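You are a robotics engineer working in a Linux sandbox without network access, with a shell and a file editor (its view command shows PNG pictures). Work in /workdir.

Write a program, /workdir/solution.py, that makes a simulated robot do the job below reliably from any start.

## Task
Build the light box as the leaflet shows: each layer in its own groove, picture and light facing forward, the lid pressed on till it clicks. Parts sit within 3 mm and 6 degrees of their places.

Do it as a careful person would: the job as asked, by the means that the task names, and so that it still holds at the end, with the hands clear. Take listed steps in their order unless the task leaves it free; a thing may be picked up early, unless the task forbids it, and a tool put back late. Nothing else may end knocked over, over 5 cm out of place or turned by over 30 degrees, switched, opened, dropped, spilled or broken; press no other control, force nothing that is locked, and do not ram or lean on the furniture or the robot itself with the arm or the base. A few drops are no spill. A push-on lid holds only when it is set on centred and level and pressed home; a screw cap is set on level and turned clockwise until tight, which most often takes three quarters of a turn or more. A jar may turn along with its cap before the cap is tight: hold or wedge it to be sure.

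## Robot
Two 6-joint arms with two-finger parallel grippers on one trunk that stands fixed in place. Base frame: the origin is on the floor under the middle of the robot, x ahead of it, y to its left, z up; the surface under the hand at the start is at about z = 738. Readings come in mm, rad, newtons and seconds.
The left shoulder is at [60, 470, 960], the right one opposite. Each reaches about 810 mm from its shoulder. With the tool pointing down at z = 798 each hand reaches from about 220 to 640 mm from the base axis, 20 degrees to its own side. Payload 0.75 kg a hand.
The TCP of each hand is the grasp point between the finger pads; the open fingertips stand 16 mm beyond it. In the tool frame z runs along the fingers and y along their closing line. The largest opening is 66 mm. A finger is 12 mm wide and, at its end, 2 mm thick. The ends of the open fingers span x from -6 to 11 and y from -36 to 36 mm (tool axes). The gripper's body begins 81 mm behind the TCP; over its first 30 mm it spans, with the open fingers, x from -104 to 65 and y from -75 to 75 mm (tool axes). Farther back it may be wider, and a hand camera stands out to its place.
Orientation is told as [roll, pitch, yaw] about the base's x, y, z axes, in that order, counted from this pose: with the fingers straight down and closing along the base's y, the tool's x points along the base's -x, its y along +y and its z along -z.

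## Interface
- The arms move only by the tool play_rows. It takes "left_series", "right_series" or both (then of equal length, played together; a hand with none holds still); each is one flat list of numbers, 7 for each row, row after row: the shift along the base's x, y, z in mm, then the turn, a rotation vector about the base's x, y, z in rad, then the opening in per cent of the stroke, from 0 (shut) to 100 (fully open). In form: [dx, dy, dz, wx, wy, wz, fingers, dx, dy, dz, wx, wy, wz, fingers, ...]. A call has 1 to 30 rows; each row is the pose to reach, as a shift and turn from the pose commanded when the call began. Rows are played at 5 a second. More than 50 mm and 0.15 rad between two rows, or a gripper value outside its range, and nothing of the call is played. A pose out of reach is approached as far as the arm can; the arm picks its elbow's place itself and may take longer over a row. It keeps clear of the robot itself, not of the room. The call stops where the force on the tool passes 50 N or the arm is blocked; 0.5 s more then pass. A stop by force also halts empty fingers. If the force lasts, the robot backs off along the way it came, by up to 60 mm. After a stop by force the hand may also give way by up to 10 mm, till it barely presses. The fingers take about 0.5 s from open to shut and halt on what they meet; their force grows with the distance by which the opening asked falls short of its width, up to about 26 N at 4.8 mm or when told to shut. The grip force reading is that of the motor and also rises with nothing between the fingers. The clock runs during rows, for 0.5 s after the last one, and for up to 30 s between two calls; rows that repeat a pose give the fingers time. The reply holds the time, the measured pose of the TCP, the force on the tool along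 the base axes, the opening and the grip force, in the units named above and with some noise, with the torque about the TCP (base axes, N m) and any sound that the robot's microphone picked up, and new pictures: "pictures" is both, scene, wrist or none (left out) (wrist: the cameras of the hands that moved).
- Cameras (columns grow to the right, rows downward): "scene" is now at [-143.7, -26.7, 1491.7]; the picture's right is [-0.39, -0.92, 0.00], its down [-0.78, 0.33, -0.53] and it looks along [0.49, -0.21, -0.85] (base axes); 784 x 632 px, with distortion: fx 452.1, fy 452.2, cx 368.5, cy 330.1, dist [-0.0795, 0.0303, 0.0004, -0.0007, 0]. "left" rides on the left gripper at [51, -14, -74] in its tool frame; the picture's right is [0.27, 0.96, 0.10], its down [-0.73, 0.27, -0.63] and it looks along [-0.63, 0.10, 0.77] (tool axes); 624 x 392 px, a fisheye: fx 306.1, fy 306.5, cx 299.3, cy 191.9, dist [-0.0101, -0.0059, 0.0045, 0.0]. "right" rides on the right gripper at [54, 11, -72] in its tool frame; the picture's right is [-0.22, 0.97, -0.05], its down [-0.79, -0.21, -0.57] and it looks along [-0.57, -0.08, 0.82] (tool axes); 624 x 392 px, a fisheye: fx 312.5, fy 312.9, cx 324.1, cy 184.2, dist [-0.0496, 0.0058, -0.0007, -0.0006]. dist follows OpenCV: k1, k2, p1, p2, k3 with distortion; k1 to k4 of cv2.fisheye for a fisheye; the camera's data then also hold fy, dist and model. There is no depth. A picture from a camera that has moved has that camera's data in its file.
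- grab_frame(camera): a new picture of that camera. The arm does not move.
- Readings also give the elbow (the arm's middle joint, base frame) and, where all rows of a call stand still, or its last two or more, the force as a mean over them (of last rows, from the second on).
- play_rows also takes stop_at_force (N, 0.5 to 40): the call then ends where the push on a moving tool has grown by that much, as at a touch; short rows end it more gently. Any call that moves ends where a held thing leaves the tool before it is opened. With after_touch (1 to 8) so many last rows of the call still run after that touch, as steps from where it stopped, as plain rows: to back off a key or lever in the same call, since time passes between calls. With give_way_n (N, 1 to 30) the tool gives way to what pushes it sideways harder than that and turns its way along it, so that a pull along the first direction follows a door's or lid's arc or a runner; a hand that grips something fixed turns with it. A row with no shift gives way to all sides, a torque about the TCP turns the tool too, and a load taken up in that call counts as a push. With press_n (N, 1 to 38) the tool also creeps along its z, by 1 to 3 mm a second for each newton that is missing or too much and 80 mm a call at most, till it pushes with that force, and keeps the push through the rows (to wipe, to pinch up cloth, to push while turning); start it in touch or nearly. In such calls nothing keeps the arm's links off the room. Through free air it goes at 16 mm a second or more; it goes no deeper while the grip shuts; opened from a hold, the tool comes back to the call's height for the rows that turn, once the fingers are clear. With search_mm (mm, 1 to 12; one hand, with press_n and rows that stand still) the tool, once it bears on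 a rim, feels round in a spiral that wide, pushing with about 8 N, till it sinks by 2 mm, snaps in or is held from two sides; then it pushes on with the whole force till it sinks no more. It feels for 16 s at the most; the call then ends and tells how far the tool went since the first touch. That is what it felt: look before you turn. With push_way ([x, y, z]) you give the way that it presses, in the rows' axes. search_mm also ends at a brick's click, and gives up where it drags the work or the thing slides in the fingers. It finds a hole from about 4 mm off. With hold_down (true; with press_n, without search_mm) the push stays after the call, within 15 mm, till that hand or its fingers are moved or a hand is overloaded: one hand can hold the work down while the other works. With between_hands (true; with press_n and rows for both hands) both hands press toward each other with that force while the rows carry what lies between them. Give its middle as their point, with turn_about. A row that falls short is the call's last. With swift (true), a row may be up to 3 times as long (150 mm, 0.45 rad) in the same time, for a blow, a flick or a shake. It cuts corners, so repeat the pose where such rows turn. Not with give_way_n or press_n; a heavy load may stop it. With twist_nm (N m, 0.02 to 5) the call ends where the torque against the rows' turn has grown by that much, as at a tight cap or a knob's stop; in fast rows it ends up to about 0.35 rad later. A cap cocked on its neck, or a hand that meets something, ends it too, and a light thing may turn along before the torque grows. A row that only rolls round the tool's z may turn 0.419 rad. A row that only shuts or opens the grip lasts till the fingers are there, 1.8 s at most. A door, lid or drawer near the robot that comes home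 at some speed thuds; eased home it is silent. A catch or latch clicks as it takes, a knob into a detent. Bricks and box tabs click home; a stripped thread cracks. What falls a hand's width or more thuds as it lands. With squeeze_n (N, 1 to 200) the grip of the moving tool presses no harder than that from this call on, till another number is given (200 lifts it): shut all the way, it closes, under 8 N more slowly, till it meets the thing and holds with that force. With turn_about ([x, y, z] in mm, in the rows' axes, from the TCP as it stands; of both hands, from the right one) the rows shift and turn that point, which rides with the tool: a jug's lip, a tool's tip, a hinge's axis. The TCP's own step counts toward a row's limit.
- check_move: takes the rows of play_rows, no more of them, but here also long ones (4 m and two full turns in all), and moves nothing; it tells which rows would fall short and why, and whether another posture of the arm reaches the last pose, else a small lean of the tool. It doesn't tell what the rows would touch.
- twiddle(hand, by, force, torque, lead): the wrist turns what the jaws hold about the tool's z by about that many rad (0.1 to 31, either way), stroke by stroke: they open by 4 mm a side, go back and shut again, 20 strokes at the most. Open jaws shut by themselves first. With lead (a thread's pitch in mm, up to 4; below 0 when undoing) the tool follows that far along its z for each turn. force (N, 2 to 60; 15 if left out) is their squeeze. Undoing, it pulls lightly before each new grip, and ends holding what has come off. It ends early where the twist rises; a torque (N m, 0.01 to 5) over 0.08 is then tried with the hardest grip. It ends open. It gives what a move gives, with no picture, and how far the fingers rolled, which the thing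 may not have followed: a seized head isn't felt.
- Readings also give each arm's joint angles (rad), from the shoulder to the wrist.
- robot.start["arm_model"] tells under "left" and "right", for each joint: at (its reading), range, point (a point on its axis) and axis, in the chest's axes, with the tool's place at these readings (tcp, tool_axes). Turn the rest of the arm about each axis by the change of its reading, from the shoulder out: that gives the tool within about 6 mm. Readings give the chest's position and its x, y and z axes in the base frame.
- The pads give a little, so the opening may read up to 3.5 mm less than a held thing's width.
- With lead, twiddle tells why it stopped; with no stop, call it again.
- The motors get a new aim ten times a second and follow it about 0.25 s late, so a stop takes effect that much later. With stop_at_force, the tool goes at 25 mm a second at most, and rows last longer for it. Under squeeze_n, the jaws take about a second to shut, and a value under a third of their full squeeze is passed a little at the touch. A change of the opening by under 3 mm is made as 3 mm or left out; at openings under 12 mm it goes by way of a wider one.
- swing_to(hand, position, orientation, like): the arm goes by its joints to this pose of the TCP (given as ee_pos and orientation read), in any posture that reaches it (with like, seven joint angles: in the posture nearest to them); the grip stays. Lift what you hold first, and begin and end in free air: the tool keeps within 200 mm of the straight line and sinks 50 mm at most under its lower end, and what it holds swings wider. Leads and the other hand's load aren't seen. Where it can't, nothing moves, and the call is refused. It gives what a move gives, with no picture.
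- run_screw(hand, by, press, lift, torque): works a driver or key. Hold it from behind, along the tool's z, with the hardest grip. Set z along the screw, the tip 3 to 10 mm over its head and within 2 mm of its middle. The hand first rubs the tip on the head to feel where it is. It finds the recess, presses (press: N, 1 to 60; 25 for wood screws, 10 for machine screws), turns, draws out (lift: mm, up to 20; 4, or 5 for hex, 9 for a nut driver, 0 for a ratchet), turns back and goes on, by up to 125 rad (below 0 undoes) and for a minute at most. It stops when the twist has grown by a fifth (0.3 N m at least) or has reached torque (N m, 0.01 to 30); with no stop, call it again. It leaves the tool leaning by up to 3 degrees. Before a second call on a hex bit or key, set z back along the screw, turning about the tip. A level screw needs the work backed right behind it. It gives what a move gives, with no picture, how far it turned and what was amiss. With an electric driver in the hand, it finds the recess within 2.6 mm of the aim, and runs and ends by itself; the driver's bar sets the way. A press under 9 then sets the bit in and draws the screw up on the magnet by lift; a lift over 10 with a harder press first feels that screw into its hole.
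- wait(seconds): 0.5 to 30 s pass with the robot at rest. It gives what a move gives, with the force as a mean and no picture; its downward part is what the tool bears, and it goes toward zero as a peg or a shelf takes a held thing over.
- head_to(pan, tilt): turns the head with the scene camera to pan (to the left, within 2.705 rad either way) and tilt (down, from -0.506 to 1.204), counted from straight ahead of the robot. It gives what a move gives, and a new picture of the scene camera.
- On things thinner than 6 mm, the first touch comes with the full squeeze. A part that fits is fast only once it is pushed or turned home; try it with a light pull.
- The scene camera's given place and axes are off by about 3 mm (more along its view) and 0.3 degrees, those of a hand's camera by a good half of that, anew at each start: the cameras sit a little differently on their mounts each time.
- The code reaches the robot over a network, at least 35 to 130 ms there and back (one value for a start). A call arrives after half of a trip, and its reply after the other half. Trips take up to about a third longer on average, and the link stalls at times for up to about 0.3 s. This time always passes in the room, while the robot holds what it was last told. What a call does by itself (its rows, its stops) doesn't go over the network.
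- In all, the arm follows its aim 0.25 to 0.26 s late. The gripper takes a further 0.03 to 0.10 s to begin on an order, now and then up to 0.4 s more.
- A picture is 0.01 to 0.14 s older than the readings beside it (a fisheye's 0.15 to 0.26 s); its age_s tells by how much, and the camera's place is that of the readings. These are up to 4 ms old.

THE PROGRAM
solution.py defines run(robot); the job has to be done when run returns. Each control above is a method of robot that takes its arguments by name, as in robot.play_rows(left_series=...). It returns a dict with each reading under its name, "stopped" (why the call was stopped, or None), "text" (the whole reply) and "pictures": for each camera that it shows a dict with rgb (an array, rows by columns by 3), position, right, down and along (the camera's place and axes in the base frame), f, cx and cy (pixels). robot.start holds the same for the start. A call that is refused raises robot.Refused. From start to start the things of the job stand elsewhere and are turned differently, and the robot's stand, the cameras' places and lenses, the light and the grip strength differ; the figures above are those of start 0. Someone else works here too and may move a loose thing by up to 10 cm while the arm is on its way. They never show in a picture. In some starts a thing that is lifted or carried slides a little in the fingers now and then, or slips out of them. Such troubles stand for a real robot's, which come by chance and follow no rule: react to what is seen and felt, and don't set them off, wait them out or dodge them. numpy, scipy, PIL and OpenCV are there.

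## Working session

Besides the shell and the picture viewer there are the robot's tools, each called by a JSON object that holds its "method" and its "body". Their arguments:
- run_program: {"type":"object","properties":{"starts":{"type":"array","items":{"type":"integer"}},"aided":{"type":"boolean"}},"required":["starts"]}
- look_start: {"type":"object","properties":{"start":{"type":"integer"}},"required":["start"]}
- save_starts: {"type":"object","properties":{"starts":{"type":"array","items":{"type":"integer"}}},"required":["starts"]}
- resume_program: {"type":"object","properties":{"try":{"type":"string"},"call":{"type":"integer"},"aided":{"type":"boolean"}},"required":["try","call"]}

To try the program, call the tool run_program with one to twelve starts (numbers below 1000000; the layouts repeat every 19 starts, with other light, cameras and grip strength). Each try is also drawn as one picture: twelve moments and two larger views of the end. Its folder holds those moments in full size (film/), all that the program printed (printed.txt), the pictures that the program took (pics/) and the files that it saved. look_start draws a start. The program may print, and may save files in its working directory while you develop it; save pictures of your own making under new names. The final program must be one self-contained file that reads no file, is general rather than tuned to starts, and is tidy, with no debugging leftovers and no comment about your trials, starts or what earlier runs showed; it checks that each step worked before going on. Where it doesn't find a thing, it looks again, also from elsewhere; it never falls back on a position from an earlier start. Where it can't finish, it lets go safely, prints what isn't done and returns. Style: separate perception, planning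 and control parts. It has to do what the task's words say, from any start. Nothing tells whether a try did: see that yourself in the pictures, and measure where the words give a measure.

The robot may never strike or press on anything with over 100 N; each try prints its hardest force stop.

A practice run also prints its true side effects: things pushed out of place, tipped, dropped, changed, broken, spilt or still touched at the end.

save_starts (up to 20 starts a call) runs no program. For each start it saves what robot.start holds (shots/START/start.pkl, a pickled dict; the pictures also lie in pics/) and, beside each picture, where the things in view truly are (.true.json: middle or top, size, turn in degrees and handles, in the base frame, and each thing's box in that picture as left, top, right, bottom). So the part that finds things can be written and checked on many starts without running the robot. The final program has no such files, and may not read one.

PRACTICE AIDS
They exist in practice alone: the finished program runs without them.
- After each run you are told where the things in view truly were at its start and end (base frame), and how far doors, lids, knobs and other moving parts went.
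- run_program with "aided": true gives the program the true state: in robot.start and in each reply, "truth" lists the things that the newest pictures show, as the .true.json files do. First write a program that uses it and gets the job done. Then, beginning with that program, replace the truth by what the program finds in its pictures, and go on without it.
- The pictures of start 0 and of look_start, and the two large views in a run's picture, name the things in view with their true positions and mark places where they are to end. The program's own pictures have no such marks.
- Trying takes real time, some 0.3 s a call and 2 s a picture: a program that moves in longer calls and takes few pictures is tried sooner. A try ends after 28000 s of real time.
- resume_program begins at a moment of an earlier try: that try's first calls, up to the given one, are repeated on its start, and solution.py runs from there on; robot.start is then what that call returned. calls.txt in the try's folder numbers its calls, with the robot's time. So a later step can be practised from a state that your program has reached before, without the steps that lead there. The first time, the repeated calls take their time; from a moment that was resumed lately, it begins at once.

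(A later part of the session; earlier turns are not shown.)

```bash
cd /workdir && cat src/c_vision.py src/d_survey.py
```

```text
# ======================================================================== perception: pictures and colours

def sample(image, px):
    """Bilinear values of an image at an array of pixels."""
    flat = np.clip(px, -1e4, 1e4).reshape(-1, 2)
    padded = np.zeros((len(flat) // 2048 + 1, 2048, 2), np.float32)
    padded.reshape(-1, 2)[:len(flat)] = flat
    values = cv2.remap(image, padded, None, cv2.INTER_LINEAR, borderMode=cv2.BORDER_REPLICATE)
    return values.reshape((-1,) + image.shape[2:])[:len(flat)].reshape(px.shape[:-1] + image.shape[2:])


def ramp(value, zero, one):
    return np.clip((value - zero) / (one - zero), 0, 1)


class View:
    """A picture with its lens. `colour` is balanced so that the room's light grey reads 1."""

    def __init__(self, picture):
        self.height, self.width = picture["rgb"].shape[:2]
        self.focal = np.array([picture["f"], picture.get("fy", picture["f"])])
        self.centre = np.array([picture["cx"], picture["cy"]])
        self.dist = np.array(picture.get("dist", np.zeros(5)), float)
        self.fisheye = picture.get("model") == "fisheye"
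        axes = np.column_stack([picture["right"], picture["down"], picture["along"]])
        self.told = pose(Rotation.from_matrix(axes).as_matrix(), picture["position"])
        colour = cv2.GaussianBlur(picture["rgb"].astype(np.float32), (0, 0), 0.6)
        self.colour = colour / self.light_grey(colour[::4, ::4].reshape(-1, 3) + 1)
        self.grey = self.colour.mean(2)

    @staticmethod
    def light_grey(pixels):
        level = pixels.min(1)
        pixels = pixels[level > 0.6 * np.percentile(level, 95)]
        grey = np.median(pixels[pixels.min(1) >= np.median(pixels.min(1))], 0)
        for _ in range(2):
            tint = np.ptp(np.log(pixels / grey), axis=1)
            grey = np.median(pixels[tint <= max(0.1, np.percentile(tint, 20))], 0)
        return grey

    def bend(self, angle):
        k, a = self.dist, np.minimum(angle * angle, 1.7)
        return 1 + a * (k[0] + a * (k[1] + a * (k[2] + a * k[3])))

    def project(self, points):
        """Pixels of points given in the camera's axes."""
        x, y, z = np.moveaxis(points, -1, 0)
        if self.fisheye:
            r = np.maximum(np.hypot(x, y), 1e-9)
            angle = np.arctan2(r, z)
            gain = angle * self.bend(angle) / r
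            a, b = x * gain, y * gain
        else:
            k = self.dist
            x, y = x / np.maximum(z, 1e-3), y / np.maximum(z, 1e-3)
            r = np.minimum(x * x + y * y, 3.0)
            gain = 1 + r * (k[0] + r * (k[1] + r * k[4]))
            a = x * gain + 2 * k[2] * x * y + k[3] * (r + 2 * x * x)
            b = y * gain + 2 * k[3] * x * y + k[2] * (r + 2 * y * y)
        return np.stack([a, b], -1) * self.focal + self.centre

    def pixels(self, points):
        """Pixels of points in the base frame, by the camera's place as told."""
        return self.project(apply(inv(self.told), points))

    def inside(self, px, margin=3):
        within = np.all((px > margin) & (px < np.array([self.width, self.height]) - 1 - margin), -1)
        return within & (norm(px - self.centre) < 0.48 * self.width) if self.fisheye else within


HUES = {"night": (226, 18, 0.22), "hill": (275, 24, 0.16), "fir": (148, 35, 0.2), "stag": (44, 16, 0.34),
        "panel": (50, 20, 0.14), "brass": (42, 16, 0.4), "wood": (36, 18, 0.16)}


def likeness(look, colour):
    """How much balanced colours look like a material, from 0 to 1."""
    r, g, b = np.moveaxis(colour, -1, 0)
    level = (r + g + b) / 3
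    cos, sin = r - (g + b) / 2, (g - b) * 0.866
    tint = np.hypot(cos, sin) / (np.maximum(np.maximum(r, g), b) + 0.05)
    if look in HUES:
        hue, width, least = HUES[look]
        off = np.abs((np.arctan2(sin, cos) / DEG - hue + 180) % 360 - 180)
        return ramp(off, 1.5 * width, 0.8 * width) * ramp(tint, 0.6 * least, 1.3 * least)
    if look == "dark":
        return ramp(level, 0.7, 0.5) * ramp(tint, 0.35, 0.2)
    return ramp(level, 0.35, 0.7) * ramp(tint, 0.4, 0.25)


def edge_merit(look, inside, outside):
    """How well the colours on the two sides of an edge suit it."""
    rise = inside.mean(-1) - outside.mean(-1)
    if look == "crease":
        return np.ones_like(rise)
    if look == "brighter":
        return 1.0 * (rise > 0)
    if look == "darker":
        return (rise < 0) * (0.3 + 0.7 * ramp(inside.mean(-1), 0.9, 0.6))
    if look == "dark":
        return likeness(look, inside) * np.where(rise < 0, 1.0, 0.6)
    if look in PICTURES + ("brass",):
        own = likeness(look, inside) * (1 - 0.7 * likeness(look, outside))
        return own if look == "brass" else np.maximum(own, 0.1 + 0.25 * likeness("pale", inside))
    return 0.25 + 0.75 * likeness("pale", inside)


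# ======================================================================== perception: fitting shapes to edges

class Frame:
    """A pose, parent @ T @ tail, that a fit may adjust between T and tail.

    `spread` holds the standard deviations of turn, shift and scale there, or is a square root of their covariance.
    """

    def __init__(self, T, spread=(), parent=None, tail=np.eye(4)):
        self.T, self.parent, self.tail = T, parent, tail
        spread = np.array(spread, float)
        spread = np.diag(spread)[:, spread > 0] if spread.ndim == 1 else spread
        self.basis = np.vstack([spread, np.zeros((7 - len(spread), spread.shape[1]))])
        self.x = np.zeros(spread.shape[1])
        self.covariance = self.basis @ self.basis.T

    def local(self):
        return self.T @ untwist(self.basis @ self.x) @ self.tail

    def world(self):
        return self.local() if self.parent is None else self.parent.world() @ self.local()

    def growth(self):
        return 1 + self.basis[6] @ self.x


Body = namedtuple("Body", "shape frame scale")
Shot = namedtuple("Shot", "view frame")
Match = namedtuple("Match", "share count")


def placing(body):
    return body.frame.world() @ np.diag([body.scale * body.frame.growth()] * 3 + [1.0])


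def hidden(bodies, eye, points):
    """Which points have one of the bodies between them and the eye."""
    blocked = np.zeros(len(points), bool)
    points = points + 0.7 * unit(eye - points)
    for body in bodies:
        back = np.linalg.inv(placing(body))
        start = apply(back, points)
        way = apply(back, eye) - start
        for planes in body.shape.solids:
            height, rate = start @ planes[:, :3].T + planes[:, 3] + 0.15, way @ planes[:, :3].T + 1e-9
            cut = -height / rate
            blocked |= np.where(rate < 0, cut, 0).max(1, initial=0) < np.where(rate > 0, cut, 1).min(1, initial=1)
    return blocked


class Trace:
    """The edge points of a body that a shot shows, with their pixels and outward directions."""

    def __init__(self, shot, body, screens):
        self.shot, self.body = shot, body
        shape, view = body.shape, shot.view
        eye, place = shot.frame.world()[:3, 3], placing(body)
        to_eye = unit(apply(np.linalg.inv(place), eye) - shape.point)
        index = np.flatnonzero(((shape.face * to_eye).sum(1) > 0) & ((shape.beyond * to_eye).sum(1) < shape.limit))
        points = shape.point[index]
        px = self.pixels(points)
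        step = (self.pixels(points + 0.1 * shape.step[index]) - px) * 10
        normal = unit(step[:, ::-1] * [-1, 1])
        inward = ((self.pixels(points + 0.1 * shape.inward[index]) - px) * normal).sum(1) * 10
        keep = view.inside(px) & (np.abs(inward) * shape.span[index] > 2.8)
        keep[keep] = ~hidden(screens, eye, apply(place, points[keep]))
        self.points, self.px, self.look = points[keep], px[keep], shape.look[index][keep]
        self.normal = -(normal * np.sign(inward)[:, None])[keep]
        self.weight = (shape.weight[index] * np.minimum(1, norm(step) / 2.5))[keep]

    def pixels(self, points):
        return self.shot.view.project(apply(inv(self.shot.frame.world()) @ placing(self.body), points))

    def offsets(self):
        """How far the points have moved outward since the trace was made."""
        return ((self.pixels(self.points) - self.px) * self.normal).sum(1)

    def peaks(self, reach, count):
        """Outward offsets and merits of the best edges in the picture near each point."""
        along = np.arange(-reach - 2.5, reach + 2.6, 0.5)
        line = self.px[:, None] + self.normal[:, None] * along[:, None]
        side = (self.normal[:, ::-1] * [-1, 1])[:, None]
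        profile = sum(sample(self.shot.view.colour, line + k * side) for k in (-1, 0, 1)) / 3
        slope = norm(profile[:, 2:] - profile[:, :-2])[:, 3:-3]
        before, middle, after = slope[:, :-2], slope[:, 1:-1], slope[:, 2:]
        inside, outside = profile[:, 2:-8], profile[:, 9:-1]
        merit = (middle > before) & (middle >= after)
        merit = merit * middle ** 2 / (middle ** 2 + (0.03 + 0.035 * profile[:, 5:-5].mean(-1)) ** 2)
        for look in set(self.look):
            rows = self.look == look
            merit[rows] *= edge_merit(look, inside[rows], outside[rows])
        merit *= (middle / (ndimage.maximum_filter1d(middle, 11, axis=1) + 1e-6)) ** 0.5
        offset = along[5:-5] + 0.25 * (before - after) / np.minimum(before - 2 * middle + after, -1e-6)
        best = np.argsort(-merit, 1)[:, :count]
        return np.take_along_axis(offset, best, 1), np.take_along_axis(merit, best, 1)

    def match(self):
        """The share of the visible edge that lies on an edge of the picture, and how much is visible."""
        if not len(self.px):
            return Match(0.0, 0.0)
        offset, merit = self.peaks(2, 2)
        hit = (ramp(merit, 0.1, 0.4) * ramp(np.abs(offset), 1.3, 0.7)).max(1)
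        return Match(hit @ self.weight / self.weight.sum(), self.weight.sum())


class Fit:
    """Adjusts frames until the edges of the bodies lie on the edges in the shots."""

    def __init__(self, shots, bodies, frames, screens=()):
        self.shots, self.bodies, self.frames = shots, bodies, frames
        self.screens = list(bodies) + list(screens)
        self.cuts = np.cumsum([len(frame.x) for frame in frames])[:-1]

    def get(self):
        return np.concatenate([frame.x for frame in self.frames])

    def put(self, x):
        for frame, part in zip(self.frames, np.split(x, self.cuts)):
            frame.x = part

    def traces(self):
        return [Trace(shot, body, self.screens) for shot in self.shots for body in self.bodies]

    def jacobian(self, measure):
        x, rest, columns = self.get(), measure(), []
        for step in np.eye(len(x)) * 1e-3:
            self.put(x + step)
            columns.append((measure() - rest) / 1e-3)
        self.put(x)
        return np.stack(columns, -1)

    def sweep(self, reach):
        """Wide search: slides and turns the edge pattern over the first shot, by up to `reach` pixels."""
        trace = self.traces()[0]
        if len(trace.px) < 10:
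            return self
        view = trace.shot.view
        level = np.log(view.grey + 0.1)
        slope = np.dstack([ndimage.gaussian_filter(level, 1.4, order) for order in ((0, 1), (1, 0))])
        slope /= norm(slope)[..., None] + 0.04
        some = slice(None, None, max(1, len(trace.px) // 130))
        sign = np.where(trace.look == "brighter", -1, 1) * trace.weight
        middle = trace.px.mean(0)
        slides = grid(*[np.arange(-reach, reach + 1, 2)] * 2)
        spread, best, target = trace.px - middle, -np.inf, trace.px
        steps = np.arange(-(reach // 16), reach // 16 + 1)
        for turn, zoom in grid(steps * 1.6 * DEG, 1 + steps[np.abs(steps) < 3] * 0.028):
            pattern = middle + zoom * spread @ rz(turn)[:2, :2].T
            px = pattern[some] + slides[:, None]
            score = (np.einsum("spk,pk->sp", sample(slope, px), trace.normal[some]) * view.inside(px)) @ sign[some]
            if score.max() > best:
                best, target = score.max(), pattern + slides[score.argmax()]
        for _ in range(3):
            J = self.jacobian(lambda: trace.pixels(trace.points).ravel()) / 8
            x, miss = self.get(), (target - trace.pixels(trace.points)).ravel() / 8
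            self.put(x + np.linalg.solve(J.T @ J + np.eye(len(x)), J.T @ miss - x))
        return self

    def climb(self, reach, guesses=1, finest=0.7):
        """Lets guesses from the frames' spreads settle on edges within `reach` pixels, and keeps the best."""
        traces = [trace for trace in self.traces() if len(trace.px)]
        if not traces:
            return self
        J = self.jacobian(lambda: np.concatenate([trace.offsets() for trace in traces]))
        found = [trace.peaks(reach, 2 + int(reach) // 6) for trace in traces]
        offset, merit = (np.concatenate(part).astype(np.float32) for part in zip(*found))
        merit *= np.concatenate([trace.weight for trace in traces])[:, None]
        start, size = self.get(), J.shape[1]
        outer = (J[:, :, None] * J[:, None, :]).reshape(len(J), -1)
        room = np.linalg.cholesky(np.linalg.inv(np.eye(size) + J.T @ J / len(J) / (0.6 * reach) ** 2))
        x = start + np.random.default_rng(0).normal(size=(guesses, size)) @ room.T * (np.arange(guesses) > 0)[:, None]
        for width in np.geomspace(max(finest, min(0.6 * reach, 4.0)), finest, 9):
            miss = offset - ((x - start) @ J.T).astype(np.float32)[..., None]
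            pull = merit * np.exp(-0.5 * np.minimum((miss / np.float32(width)) ** 2, 60))
            best = np.argsort(0.5 * (x * x).sum(1) - pull.max(2).sum(1))[:max(1, int(0.6 * len(x)))]
            x, miss, pull = x[best], miss[best], pull[best]
            weight = pull.max(2) / max(width, 1.0) ** 2
            miss = (pull ** 2 * miss).sum(2) / ((pull ** 2).sum(2) + 1e-20)
            stiffness = (weight @ outer).reshape(-1, size, size) + np.eye(size)
            x = x + np.linalg.solve(stiffness, ((weight * miss) @ J - x)[..., None])[..., 0]
        self.put(x[0])
        doubt = np.linalg.inv(stiffness[0])
        for frame, rows in zip(self.frames, np.split(np.arange(size), self.cuts)):
            frame.covariance = frame.basis @ doubt[np.ix_(rows, rows)] @ frame.basis.T
        return self

    def settle(self, reach=4):
        if reach > 8:
            self.climb(reach, 600, 1.3)
        return self.climb(min(reach, 7), 150).climb(3).climb(2)

    def match(self):
        shares, counts = np.array([trace.match() for trace in self.traces()]).T
        return Match(shares @ counts / max(counts.sum(), 1e-9), counts.sum())

    def solve(self, reach, good, tries=5, slide=0):
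        """Settles from one guess after another until a good share of the edges match, and keeps the best."""
        start, random, best = self.get(), np.random.default_rng(0), None
        for attempt in range(tries):
            self.put(start + min(attempt, 1) * random.normal(size=len(start)))
            if slide:
                self.sweep(slide)
            match = self.settle(reach).match()
            score = match.count * (match.share - 0.3) - 0.5 * self.get() @ self.get()
            if best is None or score > best[0]:
                best = score, self.get(), match
            if best[2].share > good:
                break
        self.put(best[1])
        return self.climb(2).match()


# ======================================================================== perception: finding things from afar

def spots(x, y, z):
    return grid(*(np.atleast_1d(axis) for axis in (x, y, z)))


def signature(name):
    """What a thing looks like from the front: (look, points, weight), with weights under 0 where the look ends."""
    across, upward = np.linspace(-56, 56, 7), np.linspace(25, 85, 4)
    face = spots(0, across, upward + 5)
    around = np.vstack([spots(0, across, 112), spots(0, (-76, 76), upward)])
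    if name == "case":
        return [("dark", spots(38, (-50, 0, 50), (30, 65, 100)), 0.3), ("dark", spots((-30, 10), (-30, 30), 9), 0.2),
                ("wood", spots(np.linspace(-38, 30, 7), (-66, 66), CASE_HEIGHT), 0.3),
                ("wood", spots(-42, (-65, 65), (20, 50, 80, 105)), 0.2),
                ("dark", spots(-54, across, 0), -0.3), ("dark", spots(53, across, CASE_HEIGHT), -0.15),
                ("dark", spots((-40, 40), (-95, 95), 60), -0.2)]
    if name == "lid":
        ring = lambda x, y, z: np.vstack([spots((-x, x), across, z), spots((-30, 0, 30), (-y, y), z)])
        return [("dark", ring(39, 71, LID_HEIGHT), 0.6), ("dark", ring(58, 90, 6), -0.6),
                ("brass", spots((-4, 4), (-4, 4), 25), 0.4)]
    if name == "panel back":
        rim = np.vstack([spots(0, (-38, 38), (26, 36, 46)), spots(0, (-20, 0, 20), 60)])
        return [("dark", spots(0, (-21, 0, 21), (29, 43)), 0.5), ("pale", rim, 0.25), ("dark", rim, -0.3),
                ("pale", spots(0, across, (70, 90)), 0.15), ("ridge", spots(0, across, 101), 0.1),
                ("dark", face[face[:, 2] > 60], -0.8)]
    if name == "pane":
        return [("glass", face, 0.6), ("glass", around, -0.6), ("ridge", spots(0, across, 100), 0.4)]
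    if name in ("night", "panel"):
        return [(name, face, 1.0), (name, around, -1.0)]
    bars = np.vstack([spots(0, across, 95), spots(0, (-62, 62), upward)])
    return [(name, bars, 1.0), (name, around, -0.6), (name, spots(0, across[1:-1], 78), -0.5)]


LEAST_SCORE = {"panel": 0.8, "pane": 0.45, "lid": 0.7}


class Floorplan:
    """Slides the signature of a thing over the level of the board in one picture."""

    CELL, RIM = 3.0, 40

    def __init__(self, shot, level, low, high):
        self.shot, self.level, self.planes, self.maps = shot, level, {}, {}
        axes = [np.arange(a - self.CELL * self.RIM, b + self.CELL * self.RIM, self.CELL) for a, b in zip(low, high)]
        self.cells = grid(*axes, [0]).reshape(len(axes[0]), -1, 3)
        self.middle = tuple(slice(len(axis) // 3, 2 * len(axis) // 3) for axis in axes)

    def map(self, look):
        view = self.shot.view
        if look not in self.maps:
            if look == "ridge":
                lower = cv2.morphologyEx(view.grey, cv2.MORPH_OPEN, np.ones((7, 1), np.uint8))
                found = cv2.dilate(ramp(view.grey / (lower + 0.02), 1.03, 1.12), np.ones((2, 1), np.uint8))
            elif look == "blue":
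                found = view.colour @ (-2, 1, 1) / (view.grey + 0.05)
            elif look == "glass":
                board = np.median(self.plane("blue", 0)[self.middle][self.plane("pale", 0)[self.middle] > 0.9])
                found = ramp(self.map("blue") - board, 0.02, 0.1) * self.map("pale")
            else:
                found = likeness(look, view.colour)
            self.maps[look] = found.astype(np.float32)
        return self.maps[look]

    def plane(self, look, height):
        if (look, height) not in self.planes:
            px = self.shot.view.project(apply(inv(self.shot.frame.world()), self.cells + Z * (self.level + height)))
            self.planes[look, height] = sample(self.map(look), px) * self.shot.view.inside(px)
        return self.planes[look, height]

    def find(self, name, headings, scale=1.0):
        """The best score, 1 at the most, and the pose that has it."""
        rim, (rows, columns) = self.RIM, self.cells.shape[:2]
        best = -np.inf, None
        for turn in headings:
            score = np.zeros((rows - 2 * rim, columns - 2 * rim), np.float32)
            for look, points, weight in signature(name):
                for x, y, z in scale * points @ rz(turn).T:
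                    i, j = int(round(x / self.CELL)), int(round(y / self.CELL))
                    plane = self.plane(look, round(z))
                    score += np.float32(weight / len(points)) * plane[rim + i:rows - rim + i, rim + j:columns - rim + j]
            score = cv2.GaussianBlur(score, (0, 0), 0.7)
            if score.max() > best[0]:
                i, j = np.unravel_index(score.argmax(), score.shape)
                best = score.max(), pose(rz(turn), self.cells[rim + i, rim + j] + Z * self.level)
        return best
```

```bash
cd /workdir && cat src/e_measure.py; cat tmp/calls.py; cat tmp/replay.py
```

```text
# ======================================================================== perception: measuring with the cameras

class ReadingError:
    """Where a hand truly is, as a twist from its reading: a Gaussian process over the joint angles."""

    OFFSET = np.array([12, 12, 12, 20, 20, 20]) * 1e-3
    FLEX = np.array([0, 10, 10, 15, 15, 0]) * 1e-3
    BASE = np.array([0.006] * 3 + [4.0] * 3)
    TOOL = np.array([0.03] * 3 + [3.0] * 3)
    LOCAL = np.array([0.006] * 3 + [1.5] * 3)
    NOISE = np.array([0.002] * 3 + [0.5] * 3)

    def __init__(self, kin):
        self.kin, self.samples = kin, []

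    def causes(self, q):
        J, T = self.kin.jacobian(q), self.kin.forward(q)
        back, lever = T[:3, :3].T, T[:3, 3] - self.kin.shoulder
        base = np.block([[back, np.zeros((3, 3))], [back @ np.cross(np.eye(3), lever).T, back]])
        return np.hstack([J * self.OFFSET, J * self.FLEX * self.kin.load(q), base * self.BASE, np.diag(self.TOOL)])

    def nearness(self, a, b):
        return np.kron(np.exp(-0.5 * cdist(a, b, "sqeuclidean") / 0.6 ** 2), np.diag(self.LOCAL ** 2))

    def learn(self, q, error, covariance):
        self.samples.append((q, self.causes(q), error, covariance + np.diag(self.NOISE ** 2)))
        self.joints, causes, errors, noises = zip(*self.samples)
        self.known = np.vstack(causes)
        self.precision = np.linalg.inv(self.known @ self.known.T + self.nearness(self.joints, self.joints)
                                       + block_diag(*noises))
        self.weights = self.precision @ np.concatenate(errors)

    def links(self, q):
        return self.causes(q) @ self.known.T + self.nearness([q], self.joints)

    def mean(self, q):
        return untwist(self.links(q) @ self.weights) if self.samples else np.eye(4)

    def spread(self, q):
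        covariance = self.causes(q) @ self.causes(q).T + np.diag(self.LOCAL ** 2 + self.NOISE ** 2)
        if self.samples:
            covariance -= self.links(q) @ self.precision @ self.links(q).T
        return np.linalg.cholesky(covariance)


Glance = namedtuple("Glance", "arm shot hand")


class Eyes:
    """Keeps the kit's places, the hands' true poses and the grips up to date. The case is the landmark."""

    def __init__(self, robot, arms, kit):
        self.robot, self.arms, self.kit = robot, arms, kit
        self.overview = None

    def body(self, name, frame):
        return Body(SHAPES[name], frame, self.kit.scale)

    def screens(self, without, glances=()):
        """All that can hide something, apart from the things named."""
        screens = [self.body(name, Frame(T)) for name, T in self.kit.things(without)]
        for arm in self.arms:
            hand = next((glance.hand for glance in glances if glance.arm is arm), None) or Frame(arm.pose())
            screens.append(Body(hand_shape(arm.width), hand, 1.0))
            if arm.held and arm.held not in without:
                screens.append(self.body(arm.held, Frame(arm.grip, parent=hand)))
        return screens

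    def look_around(self, spot):
        """Turns the head to a spot and takes a picture."""
        way = spot - self.robot.start["pictures"]["scene"]["position"] * np.array([1, 0, 1])
        down = np.arctan2(-way[2], np.hypot(way[0], way[1]))
        self.robot.head_to(pan=float(np.arctan2(way[1], way[0])), tilt=float(min(down, 1.2)))
        self.robot.wait(seconds=0.5)
        view = View(self.robot.grab_frame(camera="scene")["pictures"]["scene"])
        self.overview = Shot(view, Frame(view.told, [0.3 * DEG] * 3 + [2.5, 2.5, 4]))

    def find_case(self):
        """Looks for the case anywhere in the overview; the first time it also gives the kit's scale."""
        kit, first = self.kit, self.kit.case is None
        level = BOARD_LEVEL if first else kit.case[2, 3]
        plan = Floorplan(self.overview, level, (220, -650), (800, 650))
        score, place = plan.find("case", np.arange(-48, 49, 4) * DEG, kit.scale)
        if not first and (kit.seated or score < 0.6):
            place = kit.case
        elif score < 0.6:
            return False
        frame = Frame(place, [0, 0, 3 * DEG, 8, 8, 7 * first, 0.03 * first])
        fit = Fit([self.overview], [self.body("case", frame)], [frame], [] if first else self.screens(["case"]))
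        if fit.solve(4, 0.7, slide=0 if first else 48).share < 0.45:
            return False
        kit.case, kit.scale = frame.world(), kit.scale * frame.growth()
        return True

    def find_part(self, name):
        """Looks for a part round the case in the overview."""
        kit = self.kit
        plan = Floorplan(self.overview, kit.case[2, 3], kit.case[:2, 3] - (330, 480), kit.case[:2, 3] + (250, 480))
        turns = heading(kit.case) + (np.arange(-90, 90, 5) if name == "lid" else np.arange(-40, 41, 4)) * DEG
        score, place = plan.find(name, turns, kit.scale)
        if name == "panel":
            back_score, back = plan.find("panel back", turns, kit.scale)
            if back_score > min(score, LEAST_SCORE[name]):
                score, place = back_score, back @ pose(rz(np.pi))
        if score < LEAST_SCORE.get(name, 0.55):
            return False
        frame = Frame(place, [0, 0 if name == "lid" else 2 * DEG, 4 * DEG, 4, 3, 0])
        Fit([self.overview], [self.body(name, frame)], [frame], [self.body("holder", Frame(place))]).settle(3)
        kit.loose[name] = frame.world()
        return True

    def glance(self, arm):
        arm.rest()
        view = View(self.robot.grab_frame(camera=arm.side)["pictures"][arm.side])
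        hand = Frame(arm.pose(), 1.5 * arm.error.spread(arm.q))
        return Glance(arm, Shot(view, Frame(arm.mount, parent=hand)), hand)

    def register(self, glance, glances):
        """Finds where a hand is from how it sees the case."""
        hand, prior = glance.hand, glance.hand.basis
        loose = Frame(self.kit.case, [0.2 * DEG, 0.2 * DEG, 0.7 * DEG, 2.5, 2.5, 0.5])
        fit = Fit([glance.shot], [self.body("case", loose)], [hand, loose], self.screens(["case"], glances))
        if fit.match().count < 45:
            return False
        sure = norm(prior[:3].ravel()) < 1.5 * DEG
        match = fit.solve(9, 0.8, 2) if sure else Match(0, 0)
        if match.share < 0.7:
            fit.put(0 * fit.get())
            match = fit.solve(10, 0.8, slide=24 if sure else 48)
        if match.share < 0.6 or match.count < 40:
            fit.put(0 * fit.get())
            return False
        hand.T, hand.x = self.kit.case @ inv(loose.world()) @ hand.world(), 0 * hand.x
        return True

    def learn(self, glance, glances):
        """Adds a registered glance to what is known of its arm's reading error."""
        free = Frame(glance.hand.world(), [3 * DEG] * 3 + [10] * 3)
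        shot = Shot(glance.shot.view, Frame(glance.arm.mount, parent=free))
        Fit([shot], [self.body("case", Frame(self.kit.case))], [free], self.screens(["case"], glances)).climb(2)
        glance.arm.error.learn(glance.arm.q, twist(inv(glance.arm.read) @ free.world()), free.covariance[:6, :6] / 2)

    def calibrate(self):
        """Sets the kit's scale and height by the overview and both hands' views of the case."""
        kit = self.kit
        glances = [self.glance(arm) for arm in self.arms]
        seen = [glance for glance in glances if self.register(glance, glances)]
        for glance in seen:
            hand = glance.hand
            hand.T, hand.x = glance.arm.pose(), np.linalg.solve(hand.basis[:6], twist(inv(glance.arm.pose()) @ hand.T))
        frame = Frame(kit.case, [0, 0, 2 * DEG, 8, 8, 7, 0.02])
        Fit([self.overview] + [glance.shot for glance in seen], [self.body("case", frame)],
            [frame, self.overview.frame] + [glance.hand for glance in seen],
            self.screens(["case"], glances)).climb(2).climb(2)
        kit.case, kit.scale = frame.world(), kit.scale * frame.growth()
        for glance in seen:
            self.learn(glance, glances)
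        return len(seen) == len(glances)

    def anchor(self, arms):
        """Takes a picture with each of these hands and ties it to the case where that is in view."""
        glances = [self.glance(arm) for arm in arms]
        seen = [glance for glance in glances if self.register(glance, glances)]
        for glance in seen:
            self.learn(glance, glances)
        return glances, seen

    def sight(self, arm, name, place, spread, earlier=()):
        """Measures a part from a hand that is about to take it. Gives its pose, or None, and the glance."""
        (glance,), _ = self.anchor([arm])
        middle = shift(z=0.75 * extent(name)[1, 2] * self.kit.scale)
        frame = Frame(place @ middle, spread, tail=inv(middle))
        part, screens = self.body(name, frame), self.screens([name], [glance])
        match = Fit([glance.shot], [part], [frame, glance.hand], screens).solve(24, 0.7)
        if match.share < 0.4 or match.count < 25:
            return None, glance
        if earlier:
            glances = [glance, *earlier]
            Fit([g.shot for g in glances], [part], [frame] + [g.hand for g in glances], screens).climb(8).climb(3)
            Fit([glance.shot], [part], [glance.hand], screens).climb(3)
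        return arm.pose() @ inv(glance.hand.world()) @ frame.world(), glance

    def gauge(self, holder, watcher):
        """Measures the held part against the case, with the cameras of both hands, and corrects the grip."""
        glances, seen = self.anchor([watcher, holder])
        if not seen:
            raise Trouble("the case is not where it was")
        name, hand = holder.held, glances[1].hand
        turn = [3 * DEG] * 3 if name == "lid" else [1.2 * DEG, 5 * DEG, 1.2 * DEG]
        frame = Frame(np.eye(4), turn + [4, 2, 4], hand, holder.grip)
        part, screens = self.body(name, frame), self.screens([name], glances)
        shots = [glance.shot for glance in glances]
        if Fit(shots[:1], [part], [frame], screens).solve(16, 0.7, 8).share < 0.4:
            return None
        Fit(shots, [part], [frame], screens).settle(9)
        Fit(shots, [part, self.body("case", Frame(self.kit.case))], [frame] + [glance.hand for glance in glances],
            self.screens([name, "case"], glances)).climb(3).climb(2)
        holder.grip = inv(holder.pose()) @ frame.world()
        return frame.world()

    def inspect(self, name, seat):
        """How a part that was let go lies against its seat, or None where it isn't seen there."""
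        glances, seen = self.anchor(self.arms)
        frame = Frame(seat, [1.5 * DEG, 0.5 * DEG, 0.5 * DEG, 1, 1, 4])
        if not seen:
            return None
        fit = Fit([glance.shot for glance in seen], [self.body(name, frame)], [frame], self.screens([name], glances))
        return inv(seat) @ frame.world() if fit.solve(7, 0.6).share > 0.35 else None


import pickle,sys,glob,numpy as np
L=pickle.load(open(glob.glob('/workdir/runs/'+sys.argv[1])[0]+'/log.pkl','rb'))
np.set_printoptions(precision=1,suppress=True,linewidth=200)
for i,(n,k,r) in enumerate(L):
    if not int(sys.argv[2])<=i<=int(sys.argv[3]) or n!='play_rows': continue
    o={a:b for a,b in k.items() if not a.endswith('series')}
    if len(sys.argv)>4 and not o: continue
    for s in ('left','right'):
        if s+'_series' in k:
            R=np.reshape(k[s+'_series'],(-1,7));print(i,s[0],len(R),'d',R[-1,:3],f'o{R[-1,6]:.0f}','p',np.array(r[s+'_ee_pos']),'F',np.array(r[s+'_wrist_force']),'w',r[s+'_grip_width'],*o.values(),'STOP' if r['stopped'] else '')
"""replay.py RUN [from to]: re-runs the current code on a logged run, draws fits of calls in [from,to]"""
exec(open('/workdir/tmp/dbg.py').read())
_src=open('/workdir/src/z_dev.py').read().split('_NOTES = []')[0];exec(_src)
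RUN=glob.glob('/workdir/runs/'+sys.argv[1])[0];L=pickle.load(open(RUN+'/log.pkl','rb'))
lo,hi=(int(sys.argv[2]),int(sys.argv[3])) if len(sys.argv)>3 else (0,10**6)
class Done(BaseException): pass
class Fake:
    class Refused(Exception): pass
    def __init__(s): s.start=L[0][2];s.i=0
    def __getattr__(s,name):
        def call(**kw):
            if name=='wait' and s.i+1<len(L) and L[s.i+1][0]!='wait': return next(l[2] for l in L[s.i::-1] if 'time' in l[2])
            s.i+=1
            while s.i<len(L) and L[s.i][0]=='wait'!=name: s.i+=1
            if s.i>=len(L) or s.i>hi: raise Done()
            if L[s.i][0]!=name or set(kw)&{'left_series','right_series'}!=set(L[s.i][1])&{'left_series','right_series'}: print('DIVERGED at',s.i,name,L[s.i][0]);raise Done()
            _fix_aim(name,L[s.i][1]);return L[s.i][2]
        return call
F=Fake();IMS=[]
def DEBUG(*a):
    a=[''.join(desc(s) for s in x) if isinstance(x,list) and x and isinstance(x[0],Step) else x for x in a]
    if F.i>=lo: print(f'#{F.i}',*a)
def truth(name):
    for l in L[F.i::-1]:
        for o in l[2].get('truth') or []:
            if o['name']==TN[name]: return o
_solve=Fit.solve
def solve(s,*a,**k):
    t0=time.time();m=_solve(s,*a,**k);who=sys._getframe(1).f_code.co_name
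    if F.i>=lo:
        print(f'#{F.i}',who,f'{m.share:.2f} n{m.count:.0f} t{time.time()-t0:.1f}',*[(f.basis@f.x)[:6]/([DEG]*3+[1]*3) for f in s.frames])
        if who!='register' or m.share<.75 or len(sys.argv)>4:
            for sh in s.shots: IMS.append(draw(sh,s.bodies,s.screens,1,f'{F.i} {who} {m.share:.2f}')[-392:,:624] if sh.view.fisheye else draw(sh,s.bodies,s.screens,1)[120:512,80:704])
    return m
Fit.solve=solve
if __name__=='__main__':
    try: run(F)
    except Done: pass
    except Exception: print(traceback.format_exc()[-300:])
    if IMS: tile(IMS[-12:],3)
```

```bash
cd /workdir && for s in 2 13; do echo == $s; cut -c1-260 runs/010_start$s/notes.txt | grep -n -A40 "plan hill" | head -50; done
```

```text
== 2
9:#102 plan hill R(y-48 z99 l-56^ s-8)
10-#115 play_rows stops so far: 1 stopped in row 7 (right hand): the arm was blocked; the commanded pose is now the measured one
11-#116 play_rows stops so far: 1
12-#117 wait stops so far: 1
13-#118 play_rows stops so far: 2, the hardest at 50 N stopped in row 4 (right hand): the force on the tool passed its limit at 50 N (the readings are from after the stop); the commanded pose is now the measured one
14-#118 TROUBLE hill the right arm was stopped on its way
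15:#118 plan hill R(y-48 z99 l-56^)
16-#119 play_rows stops so far: 3, the hardest at 50 N stopped in row 4 (right hand): the force on the tool passed its limit at 50 N (the readings are from after the stop); the commanded pose is now the measured one
17-#119 TROUBLE hill the right arm was stopped on its way
18:#119 plan hill R(y-48 z99 l-56^)
19-#120 play_rows stops so far: 4, the hardest at 50 N stopped in row 4 (right hand): the force on the tool passed its limit at 50 N (the readings are from after the stop); the commanded pose is now the measured one
20-#120 TROUBLE hill the right arm was stopped on its way
21:#120 plan hill R(y-48 z99 l-56^)
22-#121 play_rows stops so far: 5, the hardest at 50 N stopped in row 4 (right hand): the force on the tool passed its limit at 50 N (the readings are from after the stop); the commanded pose is now the measured one
23-#121 TROUBLE hill the right arm was stopped on its way
== 13
14:#169 plan hill R(y-73 z87 l-72^ s-34)L(y25 z101 l56^)
15-#179 play_rows stops so far: 1, the hardest at 50 N stopped in row 5 (right hand): the force on the tool passed its limit at 50 N (the readings are from after the stop); the commanded pose is now the measured one
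16-#180 play_rows stops so far: 2, the hardest at 50 N stopped in row 4 (right hand): the force on the tool passed its limit at 50 N (the readings are from after the stop); the commanded pose is now the measured one
17-#180 TROUBLE hill the right arm was stopped on its way
18:#180 plan hill R(y-73 z87 l-72^)L(y25 z101 l56^)
19-#181 play_rows stops so far: 3, the hardest at 50 N stopped in row 4 (right hand): the force on the tool passed its limit at 50 N (the readings are from after the stop); the commanded pose is now the measured one
20-#181 TROUBLE hill the right arm was stopped on its way
21:#181 plan hill R(y-73 z87 l-72^)L(y25 z101 l56^)
22-#182 play_rows stops so far: 4, the hardest at 50 N stopped in row 4 (right hand): the force on the tool passed its limit at 50 N (the readings are from after the stop); the commanded pose is now the measured one
23-#182 TROUBLE hill the right arm was stopped on its way
24:#182 plan hill R(y-73 z87 l-72^)L(y25 z101 l56^)
25-#183 play_rows stops so far: 5, the hardest at 50 N stopped in row 4 (right hand): the force on the tool passed its limit at 50 N (the readings are from after the stop); the commanded pose is now the measured one
26-#183 TROUBLE hill the right arm was stopped on its way
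```

```bash
cd /workdir && python3 tmp/calls.py '010_start2' 102 121; echo; python3 tmp/calls.py '010_start13' 169 183; cat tmp/dbg.py; ls runs/010_start2 runs/010_start2/film
```

```text
103 r 30 d [ -14.9 -226.7 -116.8] o100 p [ 345.9 -332.4  821.4] F [-2.9 -0.9 -5.6] w 66.0 
104 r 29 d [202.7 120.5  59.2] o100 p [ 551.1 -207.   884.2] F [-12.4  -2.7   5.4] w 66.0 
107 r 12 d [61.9 53.4 30.1] o100 p [ 617.3 -156.1  913.4] F [-28.8  -7.4   0.4] w 66.0 
110 r 4 d [ -0.7   4.4 -45.2] o48 p [ 616.9 -151.4  872.5] F [6.5 0.8 3.6] w 31.0 
112 r 5 d [  2.5   1.1 -19. ] o48 p [ 618.6 -150.5  851.5] F [-1.9 -1.9  3.7] w 31.0 23.939811551002684 
113 r 3 d [0. 0. 0.] o0 p [ 619.  -150.2  851.5] F [8.1 1.1 4.6] w 2.8 
114 r 5 d [ 1.   0.5 54.7] o0 p [ 613.6 -151.4  852.4] F [ 36.4   9.6 -16.6] w 3.0 
115 r 7 d [-4.7 -3.5 98.1] o0 p [ 607.2 -156.1  860.6] F [23.6  5.6  1.3] w 2.2 STOP
116 l 23 d [-224.2  489.    82.3] o100 p [ 279.2  589.3 1034.6] F [9.6 4.5 2.4] w 66.0 
118 r 13 d [-100.3  176.8  132.1] o0 p [ 600.9 -157.   860.6] F [-21.5  -5.2  -0.7] w 2.8 STOP
119 r 13 d [-94.  177.7 132.1] o0 p [ 598.7 -157.7  860.3] F [18.7  4.5  0.1] w 3.2 STOP
120 r 14 d [-91.8 178.4 132.4] o0 p [ 593.7 -160.1  860.3] F [-12.4  -1.6  -1. ] w 3.8 STOP
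121 r 14 d [-86.8 180.8 132.4] o0 p [ 591.9 -161.6  860.2] F [-8.5 -3.1  0.5] w 3.2 STOP

170 r 30 d [ 160.8 -185.2 -134.6] o100 p [ 585.6 -294.6  819.8] F [-19.   -4.7   1.3] w 66.0 
171 r 14 d [138.9  -7.4  34.6] o100 p [ 725.5 -300.2  848.7] F [-24.1  -0.2   5.9] w 66.0 
174 r 4 d [-10.8  43.7   9.9] o66 p [ 713.4 -259.2  836. ] F [ 0.8 -1.2 -4.6] w 42.9 
176 r 6 d [-3.4 24.   1.2] o66 p [ 709.3 -235.3  833.8] F [ 26.4   1.9 -10.9] w 42.9 21.614176208635715 
177 r 3 d [0. 0. 0.] o0 p [ 708.4 -232.8  834.4] F [11.4  0.1 -1.1] w 6.3 
178 r 5 d [-4.7  0.6 21.9] o0 p [ 702.6 -232.7  836.7] F [ 35.3   6.1 -11.9] w 5.9 
179 r 7 d [ -2.7   0.2 104.7] o0 p [ 698.4 -233.5  837.1] F [ 9.4  2.  -2.3] w 5.9 STOP
180 r 21 d [-360.5  183.2  210.9] o0 p [ 689.6 -236.3  838.1] F [-26.1  -3.5   5.1] w 5.6 STOP
181 r 21 d [-351.7  186.   209.9] o0 p [ 681.6 -237.7  839.5] F [-24.8  -3.1   3.6] w 5.6 STOP
182 r 21 d [-343.7  187.4  208.5] o0 p [ 672.4 -239.4  840.4] F [-23.4  -3.6   4.5] w 5.6 STOP
183 r 21 d [-334.5  189.1  207.6] o0 p [ 663.4 -240.3  841.9] F [-22.6  -3.5   3.1] w 5.3 STOP
import pickle,json,glob,time,sys
for _f in sorted(glob.glob('/workdir/src/[a-h]_*.py')): exec(compile(open(_f).read(),_f,'exec'))
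np.set_printoptions(precision=2,suppress=True,linewidth=200)
TN={'panel':'light panel','night':'night sky layer','hill':'hill layer','fir':'fir tree layer','stag':'stag layer','pane':'clear pane','lid':'light box lid','case':'light box case'}
def draw(shot,bodies,screens=(),k=2,label=''):
    im=np.clip(shot.view.colour[...,::-1]*170,0,255).astype(np.uint8);im=cv2.resize(im,None,fx=k,fy=k,interpolation=cv2.INTER_CUBIC)
    for b in bodies:
        t=Trace(shot,b,list(bodies)+list(screens))
        if not len(t.px): continue
        o,m=t.peaks(2,2);hit=(ramp(m,.1,.4)*ramp(np.abs(o),1.3,.7)).max(1)
        for p,h in zip(t.px,hit): cv2.circle(im,tuple(np.round(((p+.5)*k-.5)*16).astype(int)),18,(0,255,0) if h>.5 else (0,0,255),-1,cv2.LINE_AA,4)
    cv2.putText(im,label,(10,20),0,.6,(0,255,255),2)
    return im
def tile(ims,n,name='a'):
    h=max(i.shape[0] for i in ims);w=max(i.shape[1] for i in ims)
    ims=[cv2.copyMakeBorder(i,0,h-i.shape[0],0,w-i.shape[1],0) for i in ims]
    while len(ims)%n: ims.append(ims[0]*0)
    cv2.imwrite(f'/workdir/tmp/{name}.png',np.vstack([np.hstack(ims[j:j+n]) for j in range(0,len(ims),n)]))
def shot_truth(i):
    T={}
    for c in ['left','right','scene']:
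        for o in json.load(open(f'/workdir/shots/{i}/pics/000_{c}.true.json'))['things']: T[o['name']]=o
    return T
def tpose(o): return pose(rz((o['yaw']+90)*DEG),[*o['centre'][:2],o['centre'][2]-o['size'][2]/2])
if 'read_pose' not in globals():
  def read_pose(reply, side):
    return pose(Rotation.from_euler("xyz", reply[side + "_orientation"]).as_matrix() @ FINGERS_DOWN, reply[side + "_ee_pos"])
def tw(T): t=twist(T);return np.r_[t[:3]/DEG,t[3:]]
runs/010_start2:
calls.txt
film
film.png
log.pkl
notes.txt
pics
printed.txt
solution.py

runs/010_start2/film:
00_0s.png
01_14s.png
02_32s.png
03_57s.png
04_81s.png
05_92s.png
06_111s.png
07_123s.png
08_145s.png
09_174s.png
10_198s.png
11_221s.png
```

View /workdir/runs/010_start2/film.png

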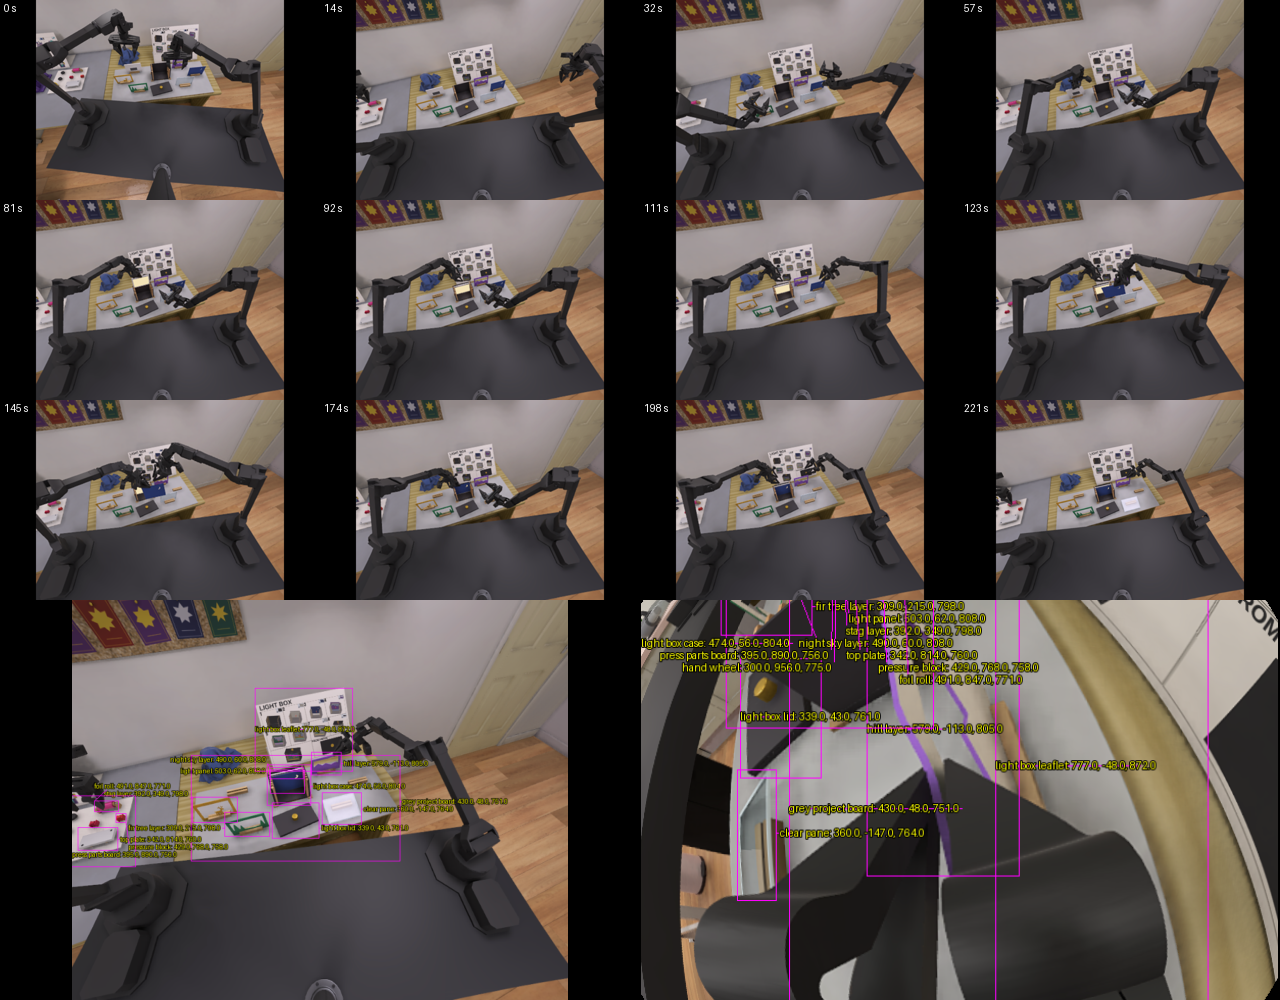

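```bash
cd /workdir && cat tmp/plan.py tmp/summ.py; python3 tmp/summ.py 2 8 13 14 18 3 16
```

```text
exec(open('tmp/dbg.py').read())
class R0:
    def __init__(s,i): s.start=pickle.load(open(f'shots/{i}/start.pkl','rb'))
def desc(st):
    g=st.grasp.pose;lean=np.arctan2(-g[1,2],-g[2,2])/DEG
    return f"{st.arm.side[0].upper()}(y{g[1,3]:.0f} z{g[2,3]:.0f} l{lean:.0f}{'^' if st.grasp.way@g[:3,0]>=0 else 'v'}{' s%.0f'%(st.slant/DEG) if st.slant else ''})"
def truth_job(i):
    j=Job(R0(i));T=shot_truth(i);k=j.kit;k.scale=T['hill layer']['size'][0]/134
    k.case=tpose(T[TN['case']]) if TN['case'] in T else tpose(T['hill layer'])@shift(-77*k.scale,181*k.scale)
    for n in j.order+['lid']: k.loose[n]=tpose(T[TN[n]])
    k.holders=[k.loose[n] for n in j.order];return j
if __name__=='__main__':
  for i in map(int,sys.argv[1:]):
    j=truth_job(i);k=j.kit;out=[];t0=time.time()
    for g,n in enumerate(j.order):
        try: out.append(n[:2]+':'+''.join(desc(s) for s in j.plan.layer_steps(n,g)))
        except Trouble: out.append(n+' FAIL')
        del k.loose[n];k.seated[n]=g
    try: s,seat=j.plan.lid_step();out.append(f'lid {s.arm.side[0]} {tilt(s.grasp.pose@pose(rx(np.pi)))/DEG:.0f}')
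    except Trouble: out.append('lid FAIL')
    print(i,*out,round(time.time()-t0))
import json,pickle,numpy as np,sys
names=['light panel','night sky layer','hill layer','fir tree layer','stag layer','clear pane','light box lid','light box leaflet']
for i in map(int,sys.argv[1:]):
    T={}
    for c in ['scene','left','right']:
        for o in json.load(open(f'shots/{i}/pics/000_{c}.true.json'))['things']: T[o['name']]=o
    if 'light box case' not in T: print(i,'nocase',{k:v['centre'] for k,v in T.items() if k in names});continue
    c=T['light box case'];s=T['grey project board']['size'][0]/802
    a=np.radians(c['yaw']+90);R=np.array([[np.cos(a),np.sin(a)],[-np.sin(a),np.cos(a)]])
    out=f'{i:2d} s={s:.3f} c={int(c["centre"][0])},{int(c["centre"][1])} y={int(c["yaw"]+90)} z={int(c["foot_top_z"][0])}|'
    for n in names:
        if n not in T: out+=' none';continue
        o=T[n];p=R@(np.array(o['centre'][:2])-c['centre'][:2])/s
        out+=f' {p[0]:.0f},{p[1]:.0f},{(o["yaw"]-c["yaw"]+90)%360-90:.0f};'
    print(out)
 2 s=1.022 c=487,66 y=12 z=747| 75,220,180; -29,-297,0; 76,-181,1; -132,181,0; -33,296,0; -115,-175,-2; -132,11,190; 254,-168,3;
 8 s=0.990 c=536,-22 y=6 z=754| 76,221,180; -26,-296,0; 77,-181,0; -127,182,0; -27,296,0; -129,-181,0; -124,14,191; none
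13 s=1.045 c=580,16 y=10 z=753| 78,220,180; -28,-296,0; 77,-182,0; -127,183,0; -26,296,0; -129,-175,0; -145,6,157; none
14 s=0.991 c=509,13 y=10 z=758| 75,220,180; -29,-296,0; 76,-180,1; -132,181,1; -29,296,0; -126,-183,0; -138,-1,180; none
18 nocase {'fir tree layer': [359.0, 88.0, 796.0], 'light panel': [550.0, 168.0, 796.0], 'stag layer': [431.0, 219.0, 796.0], 'hill layer': [632.0, -218.0, 796.0], 'clear pane': [438.0, -260.0, 796.0], 'night sky layer': [554.0, -350.0, 796.0], 'light box lid': [396.0, -87.0, 761.0]}
 3 s=0.973 c=524,-186 y=-6 z=751| 77,220,180; -27,-295,0; 78,-181,0; -127,182,0; -30,297,0; -128,-181,0; -145,-18,187; none
16 s=1.011 c=555,-90 y=-2 z=740| 76,219,180; -26,-296,0; 78,-181,0; -127,182,0; -26,296,0; -130,-182,0; -137,12,14; none
```

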